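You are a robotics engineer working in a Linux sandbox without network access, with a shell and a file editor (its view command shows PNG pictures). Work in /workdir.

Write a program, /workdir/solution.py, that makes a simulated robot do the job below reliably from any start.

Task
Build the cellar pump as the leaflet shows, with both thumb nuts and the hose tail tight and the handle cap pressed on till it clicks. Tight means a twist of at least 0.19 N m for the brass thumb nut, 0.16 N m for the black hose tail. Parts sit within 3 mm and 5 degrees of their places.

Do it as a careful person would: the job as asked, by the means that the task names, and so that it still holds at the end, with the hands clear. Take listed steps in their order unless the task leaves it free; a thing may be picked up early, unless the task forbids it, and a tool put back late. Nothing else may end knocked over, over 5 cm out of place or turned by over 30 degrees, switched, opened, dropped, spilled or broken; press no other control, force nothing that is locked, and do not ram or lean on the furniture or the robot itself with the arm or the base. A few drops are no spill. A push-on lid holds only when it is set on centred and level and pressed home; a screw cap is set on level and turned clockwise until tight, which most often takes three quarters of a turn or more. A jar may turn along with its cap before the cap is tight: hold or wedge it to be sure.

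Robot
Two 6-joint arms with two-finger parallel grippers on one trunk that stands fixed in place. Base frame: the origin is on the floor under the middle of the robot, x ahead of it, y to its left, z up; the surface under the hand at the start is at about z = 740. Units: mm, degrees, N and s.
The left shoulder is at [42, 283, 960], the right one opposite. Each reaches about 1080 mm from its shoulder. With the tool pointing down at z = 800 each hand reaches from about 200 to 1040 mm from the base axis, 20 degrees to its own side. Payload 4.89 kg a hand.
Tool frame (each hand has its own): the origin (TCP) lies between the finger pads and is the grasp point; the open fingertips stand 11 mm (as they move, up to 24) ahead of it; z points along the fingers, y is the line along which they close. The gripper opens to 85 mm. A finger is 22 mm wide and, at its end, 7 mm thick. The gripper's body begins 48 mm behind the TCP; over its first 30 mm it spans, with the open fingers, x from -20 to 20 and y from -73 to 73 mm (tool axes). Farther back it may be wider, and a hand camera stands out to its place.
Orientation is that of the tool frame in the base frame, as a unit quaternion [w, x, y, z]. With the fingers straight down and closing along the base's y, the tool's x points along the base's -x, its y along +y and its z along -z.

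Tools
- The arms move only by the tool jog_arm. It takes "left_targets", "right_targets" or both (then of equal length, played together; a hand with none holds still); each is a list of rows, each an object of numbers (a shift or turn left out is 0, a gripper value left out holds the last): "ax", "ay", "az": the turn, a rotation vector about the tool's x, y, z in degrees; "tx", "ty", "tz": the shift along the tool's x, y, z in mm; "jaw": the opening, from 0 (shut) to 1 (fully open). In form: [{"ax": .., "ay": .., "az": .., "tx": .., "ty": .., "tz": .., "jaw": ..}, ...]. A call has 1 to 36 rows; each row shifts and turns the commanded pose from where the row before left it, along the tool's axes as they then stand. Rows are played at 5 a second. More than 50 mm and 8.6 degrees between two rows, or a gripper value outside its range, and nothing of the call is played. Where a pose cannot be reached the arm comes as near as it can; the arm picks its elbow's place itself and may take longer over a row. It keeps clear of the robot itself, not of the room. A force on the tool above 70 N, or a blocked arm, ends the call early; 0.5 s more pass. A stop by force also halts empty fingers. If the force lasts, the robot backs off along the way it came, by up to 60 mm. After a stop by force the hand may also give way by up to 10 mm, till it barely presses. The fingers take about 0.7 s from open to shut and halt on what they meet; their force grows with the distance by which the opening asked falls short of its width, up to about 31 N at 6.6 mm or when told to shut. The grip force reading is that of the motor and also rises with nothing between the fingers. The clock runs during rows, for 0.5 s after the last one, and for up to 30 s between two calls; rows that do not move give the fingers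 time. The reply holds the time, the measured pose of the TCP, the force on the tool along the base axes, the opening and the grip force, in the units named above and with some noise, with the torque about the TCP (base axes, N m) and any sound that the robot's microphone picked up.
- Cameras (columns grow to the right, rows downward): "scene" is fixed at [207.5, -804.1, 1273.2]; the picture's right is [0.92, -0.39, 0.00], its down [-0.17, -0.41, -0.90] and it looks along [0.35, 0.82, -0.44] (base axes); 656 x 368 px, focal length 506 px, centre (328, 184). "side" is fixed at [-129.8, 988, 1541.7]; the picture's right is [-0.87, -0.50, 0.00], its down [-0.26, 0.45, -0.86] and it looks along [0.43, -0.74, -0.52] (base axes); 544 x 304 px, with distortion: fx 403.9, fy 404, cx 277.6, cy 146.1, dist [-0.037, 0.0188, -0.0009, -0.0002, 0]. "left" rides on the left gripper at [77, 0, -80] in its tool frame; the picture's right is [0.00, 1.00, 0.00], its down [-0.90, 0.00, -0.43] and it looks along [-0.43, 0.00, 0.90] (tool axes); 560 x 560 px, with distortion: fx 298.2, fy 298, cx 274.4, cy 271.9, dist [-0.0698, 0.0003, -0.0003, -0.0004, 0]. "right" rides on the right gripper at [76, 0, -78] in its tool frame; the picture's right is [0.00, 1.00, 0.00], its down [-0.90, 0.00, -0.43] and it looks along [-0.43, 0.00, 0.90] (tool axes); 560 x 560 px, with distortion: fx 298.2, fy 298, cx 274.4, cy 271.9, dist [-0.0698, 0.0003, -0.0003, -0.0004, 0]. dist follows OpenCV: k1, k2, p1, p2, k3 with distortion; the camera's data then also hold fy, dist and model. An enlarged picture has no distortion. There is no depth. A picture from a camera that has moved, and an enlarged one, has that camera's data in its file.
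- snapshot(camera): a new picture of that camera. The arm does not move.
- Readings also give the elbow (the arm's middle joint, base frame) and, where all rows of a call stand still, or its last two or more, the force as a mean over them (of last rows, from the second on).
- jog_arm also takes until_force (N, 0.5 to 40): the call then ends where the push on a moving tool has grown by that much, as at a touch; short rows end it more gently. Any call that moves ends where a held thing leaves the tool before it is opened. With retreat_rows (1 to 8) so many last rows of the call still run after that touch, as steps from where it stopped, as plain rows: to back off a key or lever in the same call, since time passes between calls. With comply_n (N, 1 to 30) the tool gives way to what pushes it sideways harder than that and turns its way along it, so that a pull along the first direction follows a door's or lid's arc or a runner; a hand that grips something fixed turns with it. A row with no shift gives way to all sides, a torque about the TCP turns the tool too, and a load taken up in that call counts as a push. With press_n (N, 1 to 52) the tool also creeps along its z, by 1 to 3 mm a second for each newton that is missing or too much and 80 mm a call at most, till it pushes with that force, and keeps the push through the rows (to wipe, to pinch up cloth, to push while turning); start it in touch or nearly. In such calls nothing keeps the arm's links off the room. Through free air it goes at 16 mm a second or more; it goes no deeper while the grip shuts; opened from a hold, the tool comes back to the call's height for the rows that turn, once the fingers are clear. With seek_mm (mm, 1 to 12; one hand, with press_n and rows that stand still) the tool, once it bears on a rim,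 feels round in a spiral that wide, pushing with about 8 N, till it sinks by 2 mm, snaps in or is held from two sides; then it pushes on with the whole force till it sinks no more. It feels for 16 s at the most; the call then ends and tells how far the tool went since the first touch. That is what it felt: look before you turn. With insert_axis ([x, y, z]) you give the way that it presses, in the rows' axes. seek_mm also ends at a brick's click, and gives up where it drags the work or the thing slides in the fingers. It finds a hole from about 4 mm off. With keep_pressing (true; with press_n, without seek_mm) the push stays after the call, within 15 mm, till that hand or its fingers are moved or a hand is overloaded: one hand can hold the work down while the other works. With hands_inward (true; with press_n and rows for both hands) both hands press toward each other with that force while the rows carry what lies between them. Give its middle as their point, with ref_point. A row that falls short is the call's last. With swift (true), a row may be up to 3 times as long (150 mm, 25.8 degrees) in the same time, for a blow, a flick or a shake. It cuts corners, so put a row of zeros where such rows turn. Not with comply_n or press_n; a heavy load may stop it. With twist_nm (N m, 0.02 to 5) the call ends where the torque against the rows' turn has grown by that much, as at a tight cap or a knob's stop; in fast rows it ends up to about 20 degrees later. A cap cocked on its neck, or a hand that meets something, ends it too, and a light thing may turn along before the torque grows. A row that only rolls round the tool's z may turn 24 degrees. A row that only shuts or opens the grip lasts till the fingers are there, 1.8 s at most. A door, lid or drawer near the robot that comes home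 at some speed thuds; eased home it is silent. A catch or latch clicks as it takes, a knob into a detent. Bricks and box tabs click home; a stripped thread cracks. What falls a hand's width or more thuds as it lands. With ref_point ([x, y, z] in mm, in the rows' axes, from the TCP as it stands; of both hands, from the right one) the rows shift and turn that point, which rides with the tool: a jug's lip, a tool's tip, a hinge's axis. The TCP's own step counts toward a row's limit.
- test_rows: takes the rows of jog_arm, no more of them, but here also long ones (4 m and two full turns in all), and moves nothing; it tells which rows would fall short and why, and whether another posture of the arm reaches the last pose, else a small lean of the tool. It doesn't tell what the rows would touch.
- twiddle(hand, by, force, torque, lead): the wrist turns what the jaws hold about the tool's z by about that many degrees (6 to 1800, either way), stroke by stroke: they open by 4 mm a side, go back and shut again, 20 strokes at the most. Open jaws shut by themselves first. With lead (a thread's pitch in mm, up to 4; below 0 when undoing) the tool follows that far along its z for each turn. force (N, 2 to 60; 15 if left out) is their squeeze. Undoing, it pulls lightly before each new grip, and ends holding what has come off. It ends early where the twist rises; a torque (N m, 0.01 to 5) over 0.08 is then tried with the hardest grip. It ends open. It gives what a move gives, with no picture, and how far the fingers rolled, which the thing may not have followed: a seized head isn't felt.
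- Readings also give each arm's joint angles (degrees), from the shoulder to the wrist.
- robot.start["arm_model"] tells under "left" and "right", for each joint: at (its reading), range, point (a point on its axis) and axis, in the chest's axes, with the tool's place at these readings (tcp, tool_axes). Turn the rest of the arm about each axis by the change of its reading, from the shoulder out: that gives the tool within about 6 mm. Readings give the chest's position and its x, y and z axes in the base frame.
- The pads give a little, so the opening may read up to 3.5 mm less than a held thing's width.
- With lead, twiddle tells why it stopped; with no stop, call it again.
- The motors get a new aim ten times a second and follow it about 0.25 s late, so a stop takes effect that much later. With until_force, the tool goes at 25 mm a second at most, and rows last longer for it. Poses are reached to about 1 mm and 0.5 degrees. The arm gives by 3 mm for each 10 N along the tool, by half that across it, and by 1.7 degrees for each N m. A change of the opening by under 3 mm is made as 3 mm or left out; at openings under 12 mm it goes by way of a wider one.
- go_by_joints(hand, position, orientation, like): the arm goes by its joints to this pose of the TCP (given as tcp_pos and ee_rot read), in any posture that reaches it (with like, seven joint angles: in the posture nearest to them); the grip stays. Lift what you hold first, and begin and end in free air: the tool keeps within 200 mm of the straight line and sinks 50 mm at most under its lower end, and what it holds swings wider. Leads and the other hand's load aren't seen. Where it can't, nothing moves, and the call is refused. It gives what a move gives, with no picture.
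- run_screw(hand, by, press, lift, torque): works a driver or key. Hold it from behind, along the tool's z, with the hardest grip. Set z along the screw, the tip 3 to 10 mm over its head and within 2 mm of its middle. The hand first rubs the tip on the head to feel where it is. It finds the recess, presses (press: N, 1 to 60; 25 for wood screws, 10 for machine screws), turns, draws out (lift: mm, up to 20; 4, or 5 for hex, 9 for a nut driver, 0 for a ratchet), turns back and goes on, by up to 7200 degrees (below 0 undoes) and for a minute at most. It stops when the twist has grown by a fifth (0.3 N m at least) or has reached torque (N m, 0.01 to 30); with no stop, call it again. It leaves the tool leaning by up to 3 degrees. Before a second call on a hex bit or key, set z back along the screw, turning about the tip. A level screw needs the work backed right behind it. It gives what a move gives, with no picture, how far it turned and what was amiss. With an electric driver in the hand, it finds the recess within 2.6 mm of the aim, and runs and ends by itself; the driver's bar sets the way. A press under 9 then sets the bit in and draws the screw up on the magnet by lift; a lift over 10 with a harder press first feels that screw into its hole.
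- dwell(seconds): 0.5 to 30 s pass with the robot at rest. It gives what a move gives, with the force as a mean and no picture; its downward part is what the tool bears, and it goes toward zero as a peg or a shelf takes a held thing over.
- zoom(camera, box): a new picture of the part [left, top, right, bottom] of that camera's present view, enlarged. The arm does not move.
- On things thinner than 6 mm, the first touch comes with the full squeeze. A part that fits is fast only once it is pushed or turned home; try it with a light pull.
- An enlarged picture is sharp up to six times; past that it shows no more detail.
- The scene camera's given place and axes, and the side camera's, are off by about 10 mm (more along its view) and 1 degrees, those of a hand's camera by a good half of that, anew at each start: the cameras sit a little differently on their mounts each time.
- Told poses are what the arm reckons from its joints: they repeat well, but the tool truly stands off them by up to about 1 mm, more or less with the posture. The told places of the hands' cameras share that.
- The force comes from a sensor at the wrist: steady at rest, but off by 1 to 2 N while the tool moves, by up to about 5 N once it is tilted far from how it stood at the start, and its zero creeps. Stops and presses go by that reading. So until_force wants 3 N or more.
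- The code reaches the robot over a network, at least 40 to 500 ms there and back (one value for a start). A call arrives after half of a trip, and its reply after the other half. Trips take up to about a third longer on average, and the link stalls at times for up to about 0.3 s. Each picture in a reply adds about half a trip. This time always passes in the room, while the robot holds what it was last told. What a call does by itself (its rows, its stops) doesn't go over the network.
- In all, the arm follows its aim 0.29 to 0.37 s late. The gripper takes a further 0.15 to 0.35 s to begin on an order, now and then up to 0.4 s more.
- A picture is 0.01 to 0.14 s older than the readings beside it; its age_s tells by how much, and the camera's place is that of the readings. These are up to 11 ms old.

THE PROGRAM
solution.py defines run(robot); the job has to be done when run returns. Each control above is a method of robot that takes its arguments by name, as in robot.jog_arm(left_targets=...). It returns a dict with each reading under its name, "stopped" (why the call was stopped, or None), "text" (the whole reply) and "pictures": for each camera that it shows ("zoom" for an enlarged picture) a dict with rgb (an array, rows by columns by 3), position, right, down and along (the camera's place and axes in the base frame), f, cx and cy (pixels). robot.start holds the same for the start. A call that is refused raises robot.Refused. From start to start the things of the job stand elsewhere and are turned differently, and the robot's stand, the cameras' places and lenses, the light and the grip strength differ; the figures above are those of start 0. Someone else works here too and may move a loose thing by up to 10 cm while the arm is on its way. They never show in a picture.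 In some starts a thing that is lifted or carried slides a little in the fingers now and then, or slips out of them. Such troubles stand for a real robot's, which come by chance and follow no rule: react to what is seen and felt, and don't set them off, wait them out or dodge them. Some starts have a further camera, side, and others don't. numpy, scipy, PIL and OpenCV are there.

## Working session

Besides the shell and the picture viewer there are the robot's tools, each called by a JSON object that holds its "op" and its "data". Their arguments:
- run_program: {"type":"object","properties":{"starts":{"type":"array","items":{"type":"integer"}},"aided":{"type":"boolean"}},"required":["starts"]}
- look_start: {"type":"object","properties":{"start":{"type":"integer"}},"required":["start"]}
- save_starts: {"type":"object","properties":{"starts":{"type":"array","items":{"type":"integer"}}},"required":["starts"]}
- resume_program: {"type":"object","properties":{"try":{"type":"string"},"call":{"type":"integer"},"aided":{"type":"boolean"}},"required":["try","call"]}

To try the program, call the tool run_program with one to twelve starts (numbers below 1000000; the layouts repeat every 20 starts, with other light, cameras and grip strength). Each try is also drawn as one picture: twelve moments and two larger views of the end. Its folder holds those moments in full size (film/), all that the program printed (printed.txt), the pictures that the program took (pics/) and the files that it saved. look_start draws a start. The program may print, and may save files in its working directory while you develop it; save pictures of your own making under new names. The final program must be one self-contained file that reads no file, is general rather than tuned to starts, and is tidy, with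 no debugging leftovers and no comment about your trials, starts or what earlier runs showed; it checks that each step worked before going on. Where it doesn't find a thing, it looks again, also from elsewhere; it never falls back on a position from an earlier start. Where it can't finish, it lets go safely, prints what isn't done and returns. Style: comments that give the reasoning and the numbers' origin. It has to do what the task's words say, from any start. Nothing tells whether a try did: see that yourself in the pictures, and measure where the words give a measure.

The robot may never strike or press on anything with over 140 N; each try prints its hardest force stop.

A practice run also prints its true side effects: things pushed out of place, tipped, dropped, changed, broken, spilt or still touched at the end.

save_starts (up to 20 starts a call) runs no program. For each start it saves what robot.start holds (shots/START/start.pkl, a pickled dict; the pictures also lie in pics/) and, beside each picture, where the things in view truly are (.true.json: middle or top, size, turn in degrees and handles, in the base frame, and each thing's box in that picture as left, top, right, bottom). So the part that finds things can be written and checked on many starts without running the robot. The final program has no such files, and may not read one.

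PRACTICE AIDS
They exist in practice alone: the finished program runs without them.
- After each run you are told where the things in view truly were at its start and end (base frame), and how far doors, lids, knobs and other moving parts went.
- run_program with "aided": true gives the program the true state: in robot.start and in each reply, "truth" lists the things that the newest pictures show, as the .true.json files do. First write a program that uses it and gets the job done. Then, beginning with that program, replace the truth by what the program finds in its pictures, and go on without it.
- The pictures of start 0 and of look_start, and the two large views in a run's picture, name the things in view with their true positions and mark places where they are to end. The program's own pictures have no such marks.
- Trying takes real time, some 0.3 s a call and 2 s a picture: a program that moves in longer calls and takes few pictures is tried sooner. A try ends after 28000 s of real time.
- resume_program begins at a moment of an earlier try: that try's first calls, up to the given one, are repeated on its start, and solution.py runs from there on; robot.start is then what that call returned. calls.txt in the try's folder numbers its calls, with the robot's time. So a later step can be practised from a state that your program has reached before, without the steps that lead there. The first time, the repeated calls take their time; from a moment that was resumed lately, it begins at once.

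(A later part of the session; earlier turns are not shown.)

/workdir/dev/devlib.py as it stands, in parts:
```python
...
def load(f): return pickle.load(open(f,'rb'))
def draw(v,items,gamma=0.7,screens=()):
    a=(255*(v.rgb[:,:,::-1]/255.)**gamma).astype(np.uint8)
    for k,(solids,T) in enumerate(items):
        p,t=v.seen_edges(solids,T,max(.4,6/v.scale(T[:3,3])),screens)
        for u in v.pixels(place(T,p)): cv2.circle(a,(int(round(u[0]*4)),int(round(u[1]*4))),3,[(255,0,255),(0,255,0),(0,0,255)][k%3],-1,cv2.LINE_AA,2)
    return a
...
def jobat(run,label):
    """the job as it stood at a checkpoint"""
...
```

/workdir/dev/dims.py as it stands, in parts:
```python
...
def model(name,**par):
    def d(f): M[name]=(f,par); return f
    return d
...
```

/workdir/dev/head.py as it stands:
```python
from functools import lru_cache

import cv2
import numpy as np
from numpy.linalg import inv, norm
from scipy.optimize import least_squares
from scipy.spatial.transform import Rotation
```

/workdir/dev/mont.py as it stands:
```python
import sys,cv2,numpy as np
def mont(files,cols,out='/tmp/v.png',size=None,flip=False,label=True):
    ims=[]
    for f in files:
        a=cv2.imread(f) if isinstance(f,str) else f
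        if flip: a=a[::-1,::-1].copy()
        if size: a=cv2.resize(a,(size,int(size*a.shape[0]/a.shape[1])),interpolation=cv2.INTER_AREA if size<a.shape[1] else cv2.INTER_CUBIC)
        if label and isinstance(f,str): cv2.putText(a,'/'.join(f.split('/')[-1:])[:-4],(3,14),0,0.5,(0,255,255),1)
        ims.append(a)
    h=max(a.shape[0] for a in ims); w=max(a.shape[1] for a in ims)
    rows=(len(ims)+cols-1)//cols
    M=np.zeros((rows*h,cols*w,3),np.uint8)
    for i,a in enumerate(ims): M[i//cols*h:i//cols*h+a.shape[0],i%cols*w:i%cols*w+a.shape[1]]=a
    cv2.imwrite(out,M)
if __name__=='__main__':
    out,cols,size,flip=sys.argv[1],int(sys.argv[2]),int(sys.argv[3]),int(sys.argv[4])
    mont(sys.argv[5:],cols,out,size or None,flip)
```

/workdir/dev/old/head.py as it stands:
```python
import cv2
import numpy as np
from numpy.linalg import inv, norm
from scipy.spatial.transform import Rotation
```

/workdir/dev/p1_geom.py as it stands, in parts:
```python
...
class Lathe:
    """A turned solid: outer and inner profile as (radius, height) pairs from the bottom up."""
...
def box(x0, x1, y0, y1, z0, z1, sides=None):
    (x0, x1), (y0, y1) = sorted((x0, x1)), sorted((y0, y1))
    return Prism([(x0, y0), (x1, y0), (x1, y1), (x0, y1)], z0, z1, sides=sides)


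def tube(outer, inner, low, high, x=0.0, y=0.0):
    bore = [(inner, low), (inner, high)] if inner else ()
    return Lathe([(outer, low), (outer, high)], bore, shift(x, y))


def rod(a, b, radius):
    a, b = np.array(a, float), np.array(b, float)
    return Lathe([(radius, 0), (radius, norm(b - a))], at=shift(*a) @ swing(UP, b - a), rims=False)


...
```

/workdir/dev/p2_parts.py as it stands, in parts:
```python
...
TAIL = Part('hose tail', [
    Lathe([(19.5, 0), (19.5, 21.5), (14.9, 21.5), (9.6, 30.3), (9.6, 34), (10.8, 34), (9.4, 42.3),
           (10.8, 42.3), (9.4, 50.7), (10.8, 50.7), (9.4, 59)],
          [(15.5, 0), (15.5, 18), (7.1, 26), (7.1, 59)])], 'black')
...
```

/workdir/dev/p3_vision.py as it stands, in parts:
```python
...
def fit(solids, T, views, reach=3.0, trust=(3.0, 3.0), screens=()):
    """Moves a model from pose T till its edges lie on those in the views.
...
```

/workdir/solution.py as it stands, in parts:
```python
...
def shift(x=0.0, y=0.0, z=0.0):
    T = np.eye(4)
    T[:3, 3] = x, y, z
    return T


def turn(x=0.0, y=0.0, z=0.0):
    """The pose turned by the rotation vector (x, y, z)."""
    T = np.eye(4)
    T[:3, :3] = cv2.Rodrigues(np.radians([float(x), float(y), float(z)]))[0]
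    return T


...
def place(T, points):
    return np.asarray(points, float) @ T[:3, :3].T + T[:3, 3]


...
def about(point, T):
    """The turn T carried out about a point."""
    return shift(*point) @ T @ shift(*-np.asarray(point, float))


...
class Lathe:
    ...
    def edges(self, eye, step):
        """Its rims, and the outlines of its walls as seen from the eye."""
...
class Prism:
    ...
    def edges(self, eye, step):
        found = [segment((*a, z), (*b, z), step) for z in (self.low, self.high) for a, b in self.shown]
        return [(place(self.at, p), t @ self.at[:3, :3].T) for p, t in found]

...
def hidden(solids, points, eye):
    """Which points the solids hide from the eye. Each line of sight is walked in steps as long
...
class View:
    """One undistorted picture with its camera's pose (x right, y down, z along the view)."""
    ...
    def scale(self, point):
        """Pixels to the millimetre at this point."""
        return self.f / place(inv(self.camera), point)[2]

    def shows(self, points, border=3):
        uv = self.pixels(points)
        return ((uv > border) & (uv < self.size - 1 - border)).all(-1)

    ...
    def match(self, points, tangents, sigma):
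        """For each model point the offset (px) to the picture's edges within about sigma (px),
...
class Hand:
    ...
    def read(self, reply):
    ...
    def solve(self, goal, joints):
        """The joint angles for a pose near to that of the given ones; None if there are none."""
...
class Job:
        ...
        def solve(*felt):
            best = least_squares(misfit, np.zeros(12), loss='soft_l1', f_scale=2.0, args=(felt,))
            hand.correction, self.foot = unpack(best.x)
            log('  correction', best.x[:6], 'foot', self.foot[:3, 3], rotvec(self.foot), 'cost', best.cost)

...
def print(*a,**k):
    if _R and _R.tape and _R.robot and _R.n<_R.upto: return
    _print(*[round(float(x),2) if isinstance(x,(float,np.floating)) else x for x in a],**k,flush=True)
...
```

View /tmp/v.png

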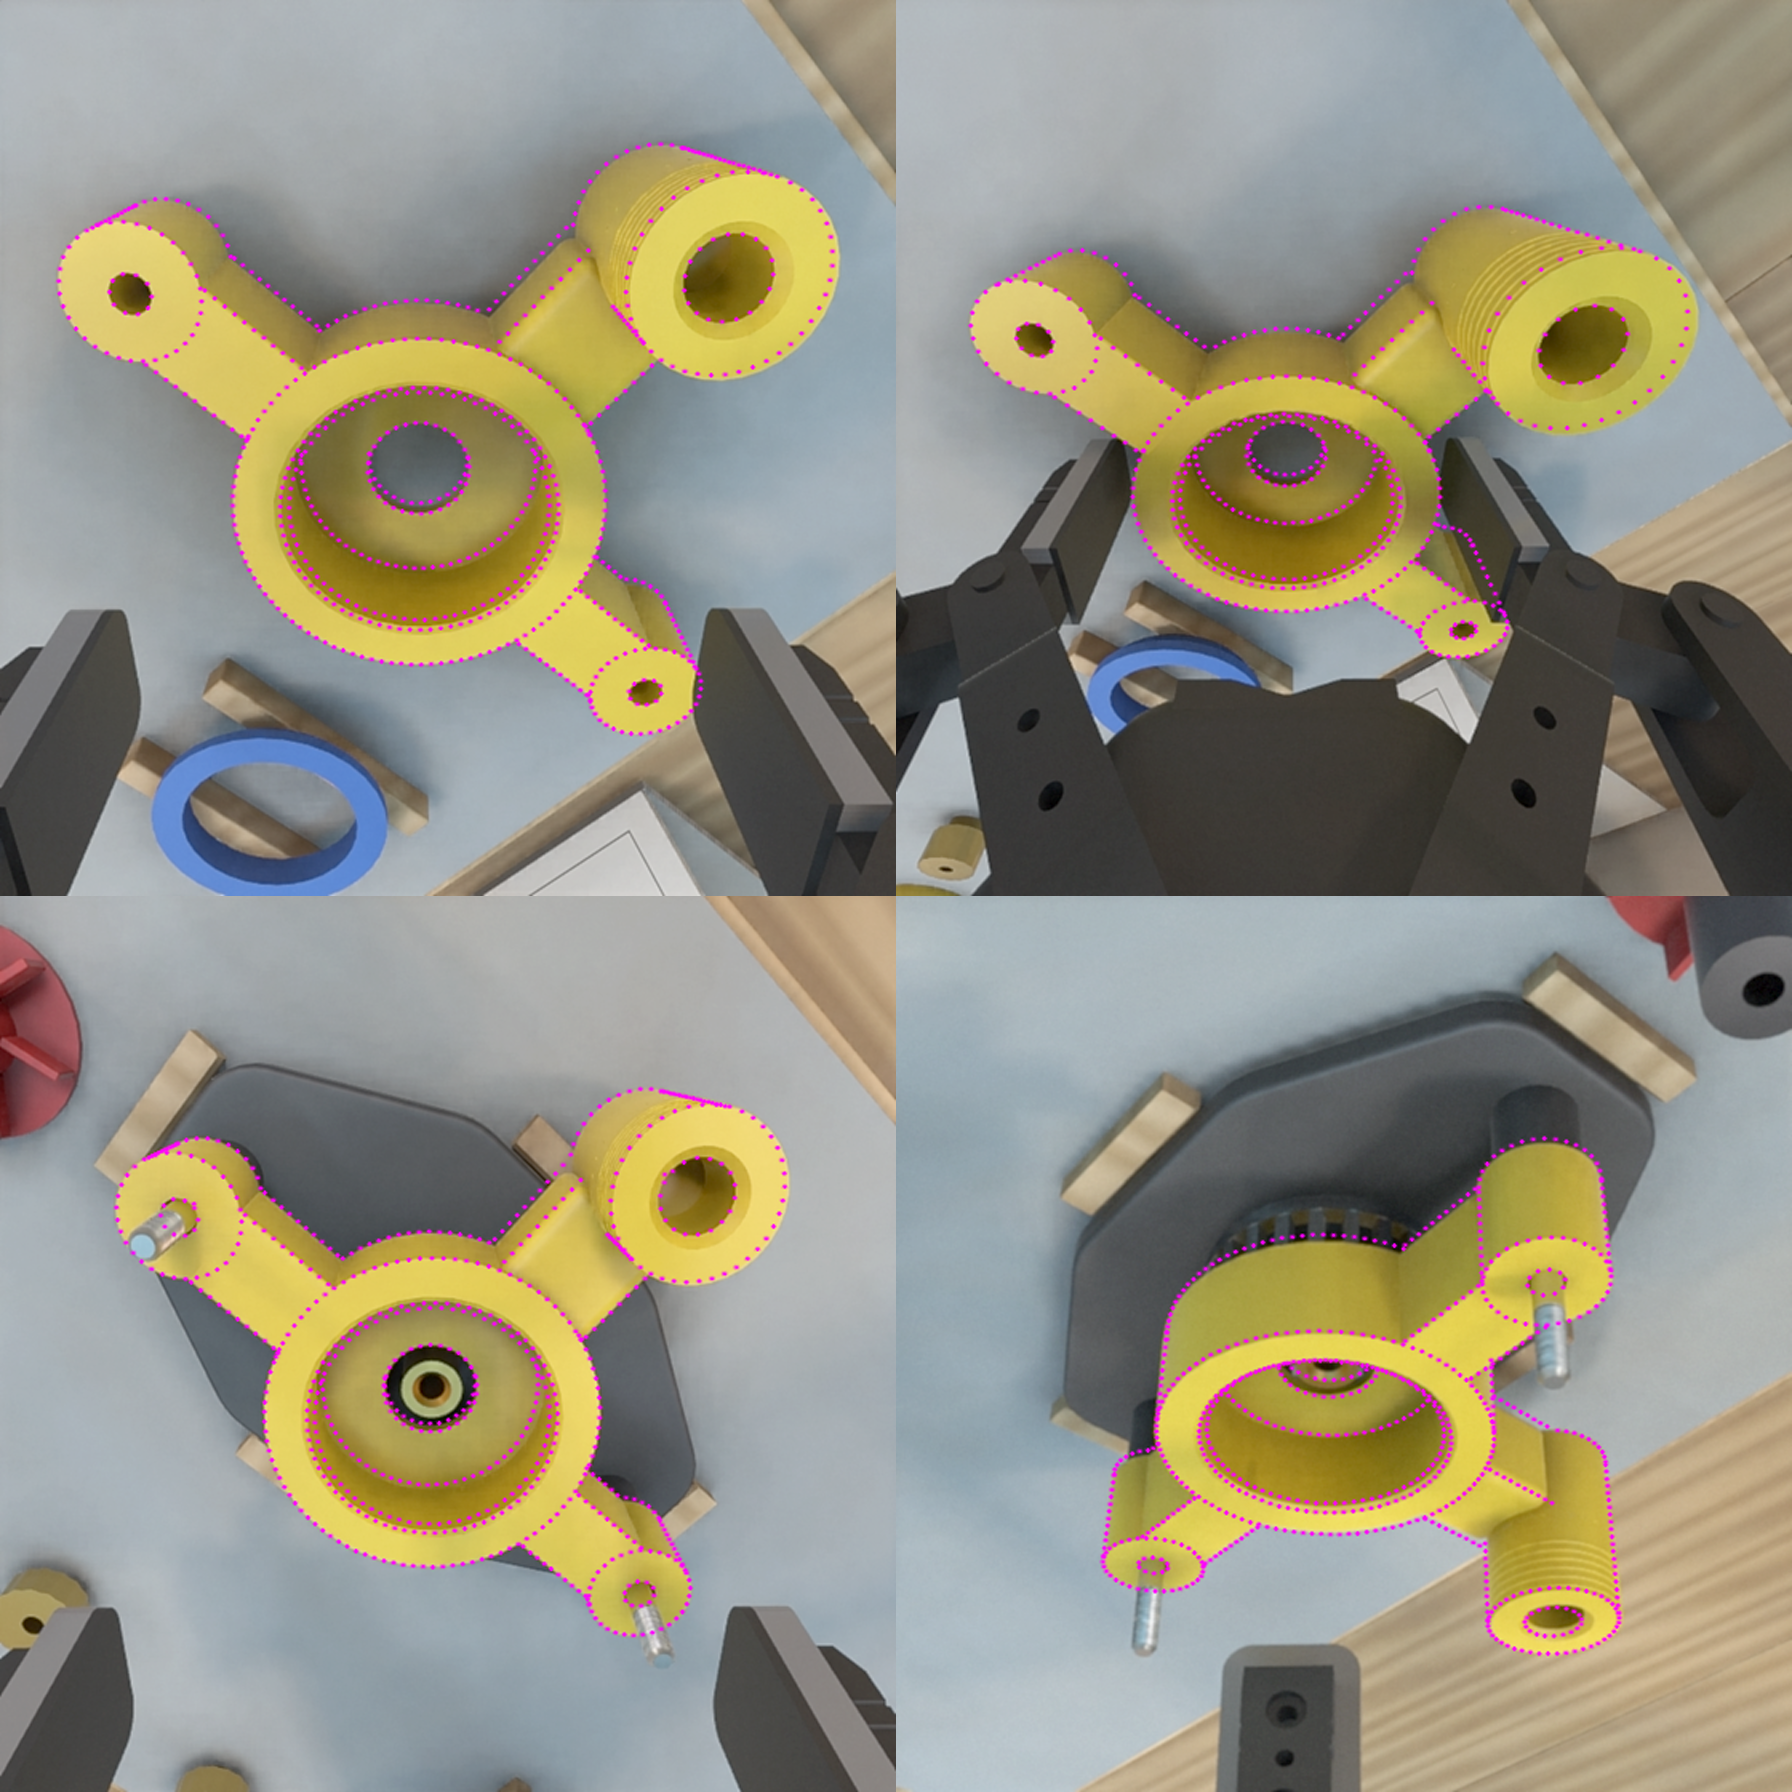

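```bash
cd /workdir; cat > dev/dims2.py <<'E'
# dev only: fit a part's dimensions to several views, each with its own pose
exec(open('/workdir/dev/devlib.py').read())
def refine(model,par,free,views,poses,sigmas=(1,.7,.5,.35,.25,.2,.2,.2),screens=None,step=0.8):
    par=dict(par); poses=list(poses); nf=len(free); nv=len(views)
    for sg in sigmas:
        sol=model(**par); alt=[[model(**{**par,k:par[k]+e}) for e in (1e-3,-1e-3)] for k in free]
        N=np.zeros((nf+6*nv,)*2); g=np.zeros(nf+6*nv); sup=[]
        for i,(v,T) in enumerate(zip(views,poses)):
            eye=place(inv(T),v.eye); p,t=edges(sol,eye,step)
            keep=v.shows(place(T,p))&~hidden(sol,p,eye)
            for o,at in v.screens: 
                l=inv(at)@T; keep&=~hidden(o,place(l,p),place(l,eye))
            P=place(T,p[keep]); sc=v.scale(P.mean(0)); off,w,sl=v.match(P,t[keep]@T[:3,:3].T,max(sg*sc,.9))
            J=np.zeros((len(P),nf+6*nv)); piv=P.mean(0)
            for j,pair in enumerate(alt):
                for s,e in zip(pair,(1e-3,-1e-3)):
                    p2,_=edges(s,eye,step)
                    if len(p2)==len(p): J[:,j]=((((p2-p)[keep]/e)@T[:3,:3].T)*sl).sum(1); break
            J[:,nf+6*i:nf+6*i+6]=np.c_[sl,np.radians(np.cross(P-piv,sl))]
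            W=w*step/5/((0.05+0.3*sg)*sc+.3)**2
            N+=J.T@(J*W[:,None]); g+=J.T@(W*off); sup.append((piv,w.mean()))
        N+=np.eye(len(g))*0.3; d=np.linalg.solve(N,g)
        for j,k in enumerate(free): par[k]+=d[j]
        for i in range(nv):
            m=d[nf+6*i:nf+6*i+6]; poses[i]=shift(*m[:3])@about(sup[i][0],turn(*m[3:]))@poses[i]
    sd=np.sqrt(np.diag(np.linalg.inv(N)))
    print(' '.join(f'{k}={par[k]:.2f}({sd[j]:.2f})' for j,k in enumerate(free))); print(' support',np.array([s for _,s in sup]),'z',np.array([T[2,3] for T in poses]))
    return par,poses
def closeups(name,C=None):
    cal=load('/workdir/dev/cal7.pkl'); return [View(load(f)) for f in sorted(glob.glob(f'/workdir/runs/006_start4/{name}_[0-9].pkl'))]
E
python3 - <<'E'
exec(open('/workdir/dev/devlib.py').read())
print(load('/workdir/dev/cal7.pkl'))
p=load('/workdir/runs/006_start4/cas_0.pkl'); print({k:v for k,v in p.items() if k!='rgb'})
ims=[]
for name in ('cas','tail','cap','mot','nut','pop','imp'):
    for f in sorted(glob.glob(f'/workdir/runs/006_start4/{name}_[0-9].pkl')): ims.append((255*(load(f)['rgb'][:,:,::-1]/255.)**.7).astype(np.uint8))
mont(ims,8,size=240)
E
tail -25 runs/006_start4/solution.py
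```

```text
{'right': (array([[ 1.  ,  0.01,  0.  , -0.3 ],
       [-0.01,  1.  ,  0.  ,  4.48],
       [-0.  , -0.  ,  1.  ,  5.94],
       [ 0.  ,  0.  ,  0.  ,  1.  ]]), array([[  0.  ,   1.  ,  -0.  , 660.83],
       [ -1.  ,   0.  ,   0.  ,   4.13],
       [  0.  ,   0.  ,   1.  , 753.94],
       [  0.  ,   0.  ,   0.  ,   1.  ]]), {'a': np.float64(82.73700618680024), 'b': np.float64(49.23327956206016), 'c': np.float64(30.63540510057067), 'd': np.float64(21.2761744578004), 'h': np.float64(8.941384091503702), 'hp': np.float64(9.678025010590442), 'rb': np.float64(8.9583017946571), 'hb': np.float64(29.306911571710625), 'S': 66, 'rs': np.float64(2.955671729846837), 'H': 78, 'rd': np.float64(24.235018696306533), 'hd': np.float64(13.794351789867946), 'rd2': np.float64(22.41764583865786), 'ru': np.float64(7.035612073711726), 'hu': np.float64(33.752002889127674), 'ri': np.float64(4.533674224177374), 'ri2': np.float64(2.999753741161143)}), 'left': (array([[ 1.  , -0.  ,  0.  , -0.27],
       [ 0.  ,  1.  , -0.  ,  0.94],
       [-0.  ,  0.  ,  1.  , -7.24],
       [ 0.  ,  0.  ,  0.  ,  1.  ]]), array([[ -0.  ,   1.  ,  -0.  , 660.24],
       [ -1.  ,  -0.  ,  -0.  ,   5.79],
       [ -0.  ,   0.  ,   1.  , 752.21],
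       [  0.  ,   0.  ,   0.  ,   1.  ]]), {'a': np.float64(82.67768491892303), 'b': np.float64(49.3804761730071), 'c': np.float64(30.41255420141187), 'd': np.float64(21.256935852269955), 'h': np.float64(9.128454988309436), 'hp': np.float64(9.730616065914587), 'rb': np.float64(8.972665091677651), 'hb': np.float64(29.395673430168944), 'S': 66, 'rs': np.float64(2.96589537660257), 'H': 78, 'rd': np.float64(24.239015524071377), 'hd': np.float64(13.846809234592026), 'rd2': np.float64(22.407496716965397), 'ru': np.float64(7.018379644754599), 'hu': np.float64(33.80759477698373), 'ri': np.float64(4.5736505091654305), 'ri2': np.float64(3.0707617587460363)})}
{'position': array([ 752.9,  271.4, 1004.5]), 'right': array([-0.,  1.,  0.]), 'down': array([0.9 , 0.  , 0.43]), 'along': array([ 0.43,  0.  , -0.9 ]), 'f': 563.1, 'cx': 281.3, 'cy': 561.6, 'age_s': 0.08, 'T': array([[ -1. ,  -0. ,  -0. , 829.8],
       [ -0. ,   1. ,   0. , 271.4],
       [  0. ,   0. ,  -1. , 924.9],
       [  0. ,   0. ,   0. ,   1. ]]), 'gap': 85.2, 'q': [1.1, 43.7, 0.0, 61.1, 104.7, 90.1, 1.2]}
        return s.go(shift(*P)@turn(z=yaw)@turn(y=-tilt)@DOWN@shift(-76,0,78-dist),**kw)
def save(name,pic): pickle.dump(pic,open(name+'.pkl','wb'))
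np.set_printoptions(precision=2,suppress=True,linewidth=150)
def run(robot):
    L, Rr = Arm(robot,'left'), Arm(robot,'right')
    T={t['name']:t['centre'] for t in (robot.start['truth']['things'] if isinstance(robot.start['truth'],dict) else robot.start['truth'])}
    for G,e in ((shift(550,520,1050)@DOWN,False),(shift(650,220,1000)@turn(z=60)@DOWN,True),(shift(550,520,1050)@DOWN,True)):
        L.go(G,still=0,ease=e); o=[(inv(G)@L.T)[:3,3]]
        for i in range(4): L.take(robot.dwell(seconds=0.5)); o.append((inv(G)@L.T)[:3,3])
        print(*o)
    F=np.array(T['pump foot'])-[0,0,11]
    for a,sg in((Rr,1),(L,-1)):
        for i,(d,t,y) in enumerate([(220,0,0),(340,0,0),(240,35,0),(240,35,70*sg),(220,0,90*sg),(300,62,20*sg),(240,30,-50*sg),(220,0,-90*sg)]):
            a.lookfrom(F,d,t,y,still=4); save(f'foot_{a.side}_{i}', a.zoom(F,190))
            if i in(0,2,5):
                for j,dd in enumerate([(0,0,0),(0,66,20),(0,-66,20)]): save(f'fz_{a.side}_{i}{j}', a.zoom(F+dd,70))
        if a is Rr:
            items=[('shaft','white ceramic shaft',90),('imp','red impeller',75),('cap','yellow handle cap',85),('nut','brass thumb nut',55),('mot','pump motor',180),('tail','black hose tail',90),('pop','green valve poppet',55)]
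        else:
            items=[('str','slotted strainer ring',85),('seal','blue sealing ring',90),('cas','yellow pump casing',190)]
        for n,P,s in items:
            P=T[P]
            for i,(d,t,y) in enumerate([(230,0,0),(280,40,-30*sg),(330,64,90*sg if P[0]<700 else 50*sg),(380,78,40*sg)]):
                a.lookfrom(P,d,t,y,still=4); save(f'{n}_{i}', a.zoom(P,s))
        a.go(shift(550,-520*sg,1050)@DOWN)
```

View /tmp/v.png

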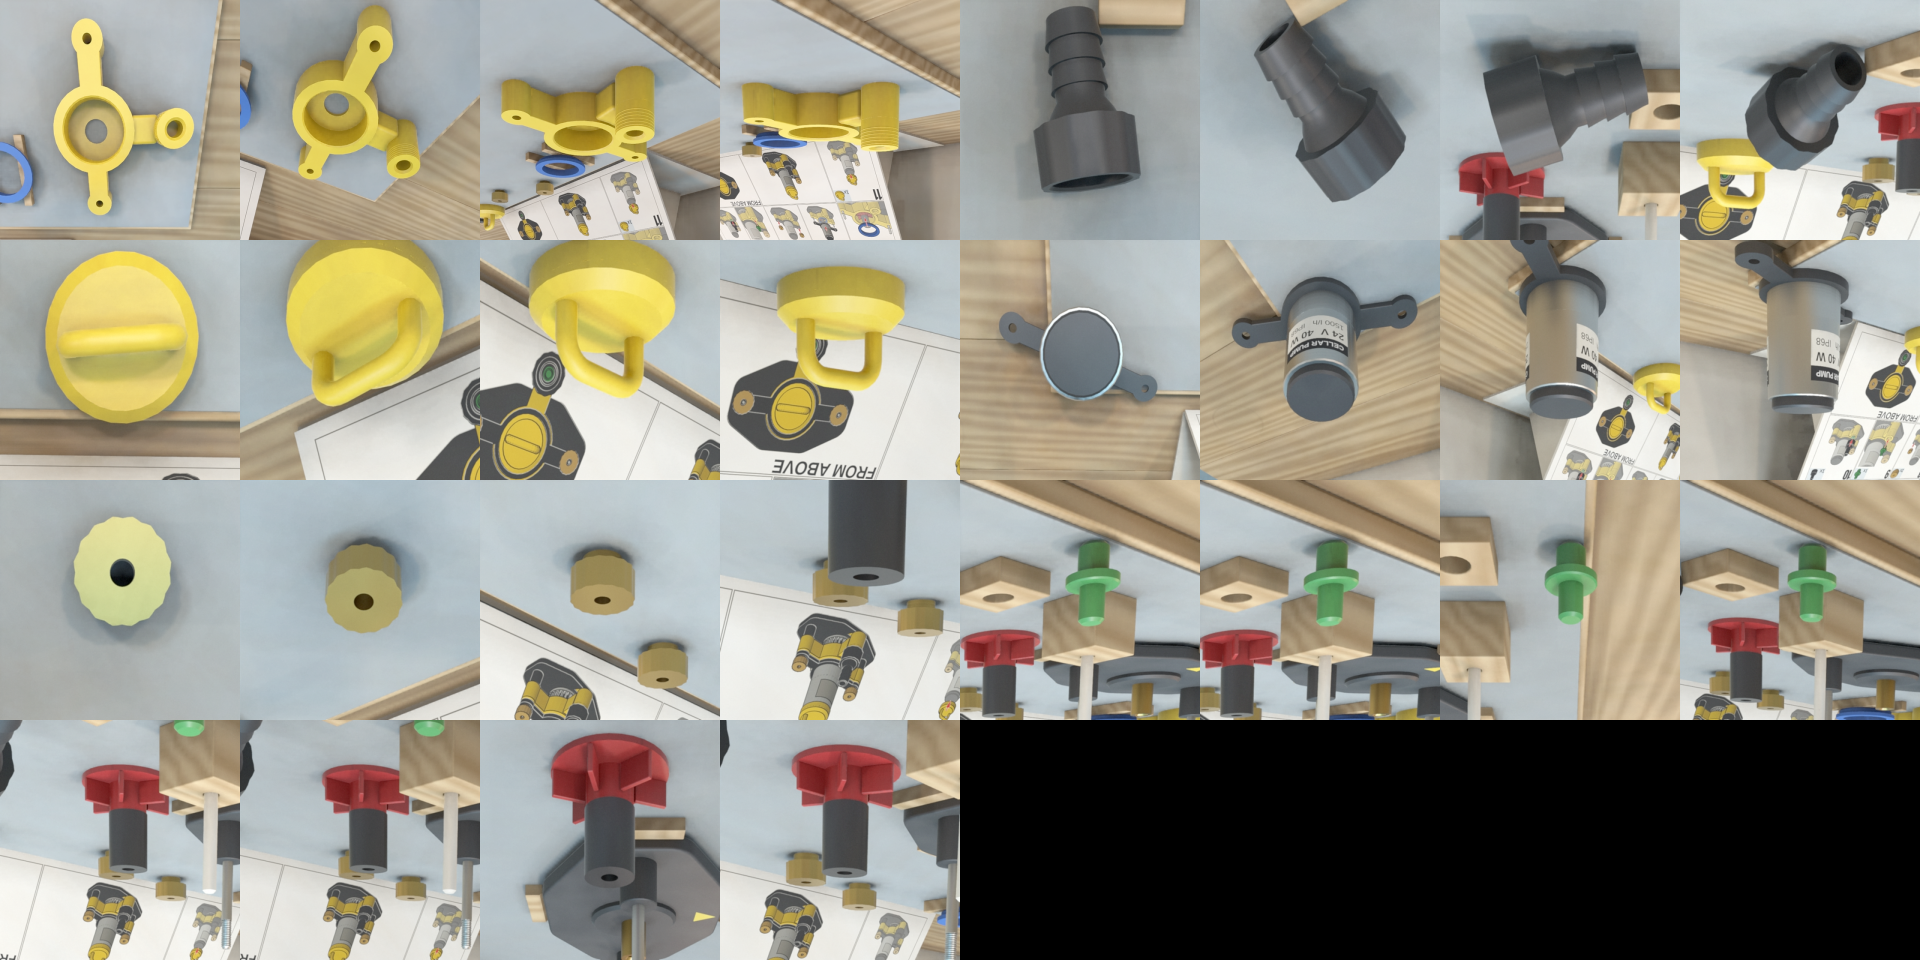

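```bash
cd /workdir; cat > /tmp/a.py <<'E'
exec(open('/workdir/dev/dims2.py').read())
job,t=jobat('009','cal'); Rr,L=job.hands
def cl(name,h): return [View(load(f),h.correction) for f in sorted(glob.glob(f'/workdir/runs/006_start4/{name}_[0-9].pkl'))]
def go(model,par,free,views,T,sig=(1.2,.9,.7,.5,.35,.25,.2,.2,.2)):
    poses=[fit(model(**par),T,[v],3,(3,1.))[0] for v in views]
    par,poses=refine(model,par,free.split(),views,poses,sig)
    return [draw(v,[(model(**par),P)]) for v,P in zip(views,poses)]
def cas(R,h,ri,hf,rf,ct,cd,re,rh,w,Y,ro,H,rp,pt,pd,wb,hb,he):
    return [Lathe([(R,0),(R,h)],[(rf,0),(rf,hf),(ri,hf),(ri,h-cd),(ct,h)]),Lathe([(ro,0),(ro,H)],[(rp,0),(rp,H-pd),(pt,H)],shift(0,-Y)),box(-wb,wb,-58,-34,1,hb,(1,3))]+[x for s in(-1,1) for x in(tube(re,rh,0,he,s*66),box(s*35,s*58,-w,w,0,he,(0,2)))]
ims=go(cas,dict(R=36,h=24,ri=25.4,hf=4,rf=11,ct=27.5,cd=2,re=12,rh=3.55,w=8.9,Y=68,ro=15,H=44,rp=6.5,pt=8.5,pd=2,wb=11,hb=20,he=24),'R h ri hf rf ct cd re rh w Y ro H rp pt pd wb hb he',cl('cas',L)+[View(pic(t,n),L.correction) for n in (65,68)],job.pieces[1].pose)[:4]
def cap(R,h,r,H,a,rt,t,b,u): return [Lathe([(R,0),(R,h),(r,H)]),rod((-b,0,t),(b,0,t),rt),rod((-a,0,H),(-a,0,u),rt),rod((a,0,H),(a,0,u),rt),rod((a,0,u),(b,0,t),rt),rod((-a,0,u),(-b,0,t),rt)]
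ims+=go(cap,dict(R=29.1,h=13,r=24.1,H=18,a=19,rt=4,t=40,b=13,u=34),'h r H a rt t b u',cl('cap',Rr),job.pieces[10].pose)
def tail(R,h,r1,r2,h2,rb,hb,p,rt,H,ri,ro,rt2):
    return [Lathe([(R,0),(R,h),(r1,h),(r2,h2)]+[q for i in range(3) for q in((r2 if i==0 else rt,hb+i*p),(rb,hb+i*p))]+[(rt2,H)],[(ri,0),(ri,18),(ro,26),(ro,H)])]
T=shift(638,-237,769)@turn(z=185)@turn(y=104)@shift(0,0,-29.5)
vs=cl('tail',Rr); T,s=fit(TAIL.solids,T,vs,8,(10,15)); T,s=fit(TAIL.solids,T,vs,4,(10,15)); print(T,s)
ims+=go(tail,dict(R=19.6,h=21.5,r1=14.9,r2=9.6,h2=30.3,rb=10.8,hb=34,p=8.3,rt=9.4,H=59,ri=15.5,ro=7.1,rt2=9.4),'R h r1 r2 h2 rb hb p rt ri ro rt2',vs,T)
mont(ims,4,size=480)
E
python3 /tmp/a.py
```

```text
R=35.92(0.02) h=23.92(0.04) ri=26.88(0.02) hf=2.85(0.07) rf=10.89(0.03) ct=27.91(0.03) cd=1.37(0.04) re=11.98(0.02) rh=3.53(0.03) w=8.88(0.02) Y=67.96(0.04) ro=14.96(0.02) H=43.98(0.05) rp=6.56(0.03) pt=8.62(0.03) pd=2.03(0.06) wb=11.83(0.04) hb=20.02(0.08) he=23.73(0.04)
 support [0.83 0.78 0.74 0.7  0.77 0.73] z [751.14 751.28 750.53 750.73 751.   750.96]
h=11.03(0.05) r=24.07(0.03) H=16.10(0.06) a=19.09(0.09) rt=4.03(0.02) t=38.28(0.08) b=12.86(0.20) u=32.39(0.20)
 support [0.85 0.69 0.76 0.76] z [750.08 751.13 749.2  750.19]
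[[   0.25    0.14   -0.96  666.38]
 [   0.01   -0.99   -0.14 -228.78]
 [  -0.97    0.03   -0.25  778.13]
 [   0.      0.      0.      1.  ]] [0.4554684488741586, 0.308751737578547, 0.06574271058342451, 0.07067372395791864]
R=19.61(0.03) h=21.01(0.04) r1=15.04(0.05) r2=9.53(0.06) h2=30.34(0.18) rb=10.92(0.03) hb=33.96(0.04) p=7.99(0.03) rt=9.51(0.06) ri=16.96(0.18) ro=6.85(0.06) rt2=9.22(0.05)
 support [0.72 0.57 0.46 0.56] z [776.27 776.56 776.03 776.06]
```

View /tmp/v.png

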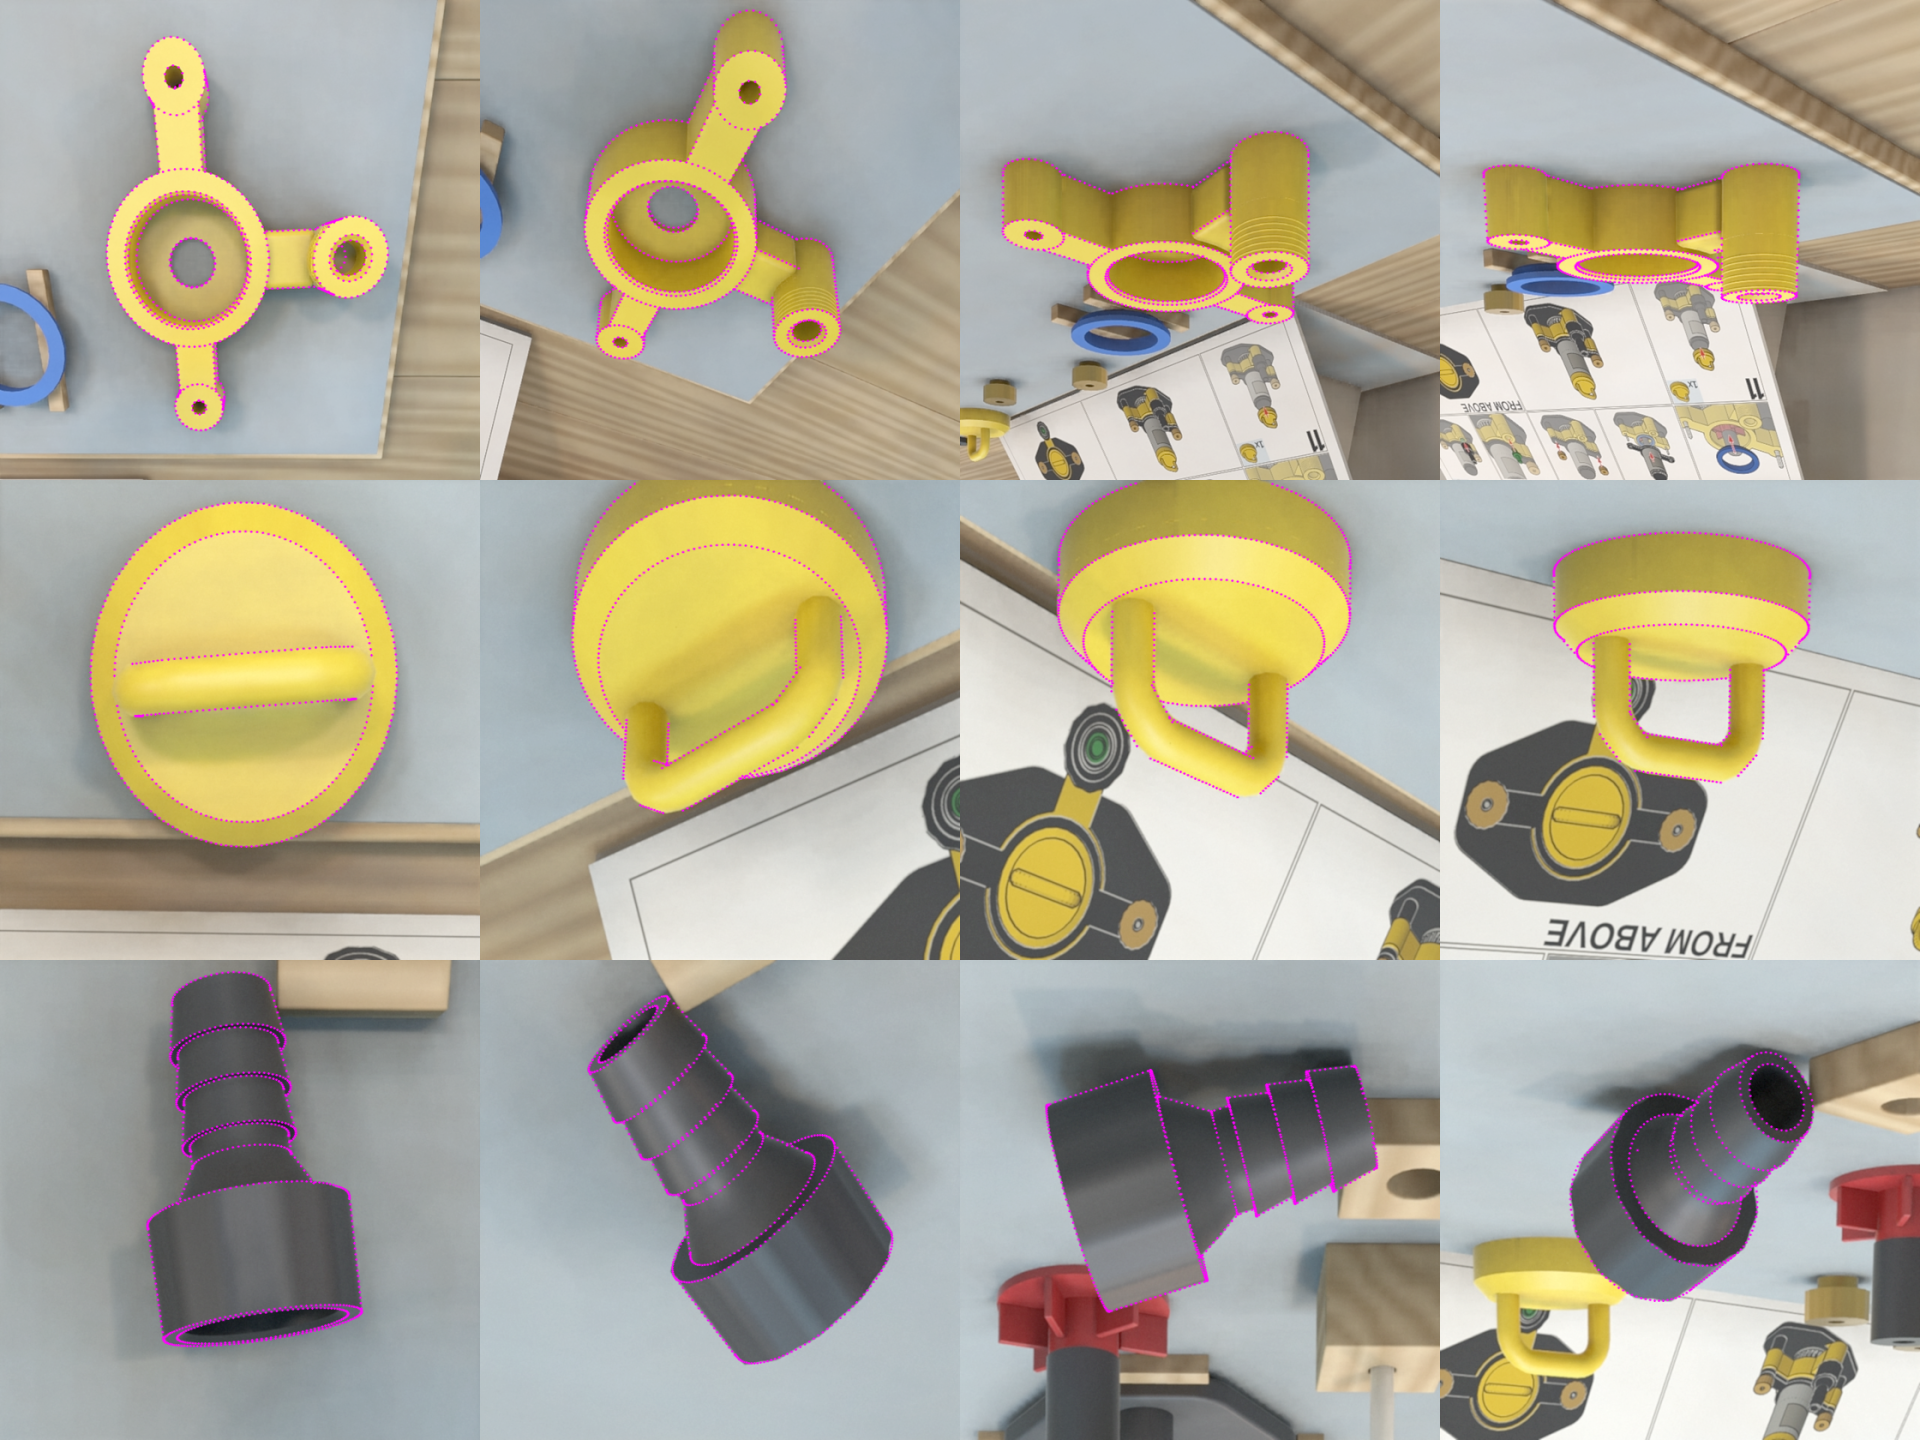

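```bash
cd /workdir; cat > /tmp/a.py <<'E'
exec(open('/workdir/dev/dims2.py').read())
job,t=jobat('009','cal'); Rr,L=job.hands
def cl(name,h): return [View(load(f),h.correction) for f in sorted(glob.glob(f'/workdir/runs/006_start4/{name}_[0-9].pkl'))]
def go(model,par,free,views,T,sig=(1.,.7,.5,.35,.25,.2,.2,.2)):
    poses=[fit(model(**par),T,[v],3,(3,1.))[0] for v in views]
    par,poses=refine(model,par,free.split(),views,poses,sig)
    return [draw(v,[(model(**par),P)]) for v,P in zip(views,poses)]
def seal(R,r,h,H,ri): return [Lathe([(r,0),(r,h),(R,h),(R,H)],[(ri,0),(ri,H)])]
ims=go(seal,dict(R=29.5,r=26.3,h=5,H=8,ri=21.8),'r h H ri',cl('seal',L),job.pieces[4].pose)
def mot(R,h,r,h1,r2,H,re,ri,w,r3): return [Lathe([(R,0),(R,h),(r,h),(r,h1-1),(r3,h1),(r2,h1),(r2,H)])]+[x for s in(-1,1) for x in(tube(re,ri,0,h,s*66),box(s*33,s*58,-w,w,0,h,(0,2)))]
ims+=go(mot,dict(R=33.9,h=6,r=27.9,h1=80,r2=24.8,H=88,re=12,ri=3.75,w=8.8,r3=27),'R h r h1 r2 H re ri w r3',cl('mot',Rr)+[View(pic(t,n),Rr.correction) for n in (169,172)],job.pieces[5].pose)[:4]
def nut(R,r,h,H,ri): return [Lathe([(r,0),(r,h),(R,h),(R,H)],[(ri,0),(ri,H)])]
ims+=go(nut,dict(R=12.8,r=8,h=5,H=16,ri=3.3),'R r h ri',cl('nut',Rr)[:3],job.pieces[7].pose)
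def pop(r0,h0,R,h1,r,H,c,c2,c3): return [Lathe([(r0,0),(r0,h0),(R-c3,h0),(R,h0+c3),(R,h1-c),(R-c,h1),(r,h1),(r,H-c2),(r-c2,H)])]
ims+=go(pop,dict(r0=5.9,h0=11.5,R=10.5,h1=15.4,r=4.9,H=29,c=.7,c2=1,c3=.5),'r0 h0 R h1 r c c2 c3',cl('pop',Rr),job.pieces[8].pose)[1:]
def imp(R,h,r,H,ri,hm): return [Lathe([(R,0),(R,h),(r,h),(r,hm),(r,H)],[(ri,0),(ri,H)])]
ims+=go(imp,dict(R=23.3,h=2.5,r=9.9,H=43,ri=3.35,hm=18),'R h r ri hm',cl('imp',Rr)+[View(pic(t,n),Rr.correction) for n in (117,120)],job.pieces[3].pose)[2:4]
def st(r,ri,c,H): return [Lathe([(r,0),(r,H)],[(ri+c,0),(ri,c),(ri,H-c),(ri+c,H)])]
go(st,dict(r=29,ri=25,c=1,H=20),'ri c H',cl('str',L),job.pieces[0].pose)
mont(ims,4,size=480)
E
python3 /tmp/a.py
```

```text
r=25.17(0.09) h=4.89(0.04) H=7.94(0.04) ri=21.92(0.04)
 support [0.87 0.87 0.92 0.85] z [759.64 759.6  759.02 759.58]
R=33.84(0.03) h=5.82(0.04) r=27.87(0.02) h1=80.07(0.08) r2=24.86(0.02) H=86.30(0.08) re=11.93(0.03) ri=3.66(0.04) w=8.75(0.03) r3=27.11(0.03)
 support [0.62 0.64 0.6  0.6  0.61 0.6 ] z [751.29 752.   751.42 750.19 751.6  751.59]
R=12.80(0.06) r=8.06(0.18) h=4.90(0.10) ri=3.29(0.04)
 support [0.77 0.76 0.79] z [751.33 751.59 750.64]
r0=5.86(0.05) h0=11.89(0.07) R=10.49(0.04) h1=14.82(0.05) r=4.89(0.03) c=0.01(0.03) c2=1.23(0.07) c3=0.00(0.06)
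 support [0.67 0.69 0.76 0.66] z [751.08 751.03 751.11 751.51]
R=23.40(0.04) h=2.42(0.03) r=9.88(0.02) ri=3.37(0.04) hm=15.96(0.04)
 support [0.57 0.57 0.65 0.68 0.72 0.72] z [751.31 751.29 751.25 749.83 751.58 751.45]
ri=24.93(0.02) c=1.20(0.02) H=19.67(0.04)
 support [0.84 0.8  0.75 0.74] z [750.52 750.99 750.43 751.  ]
```

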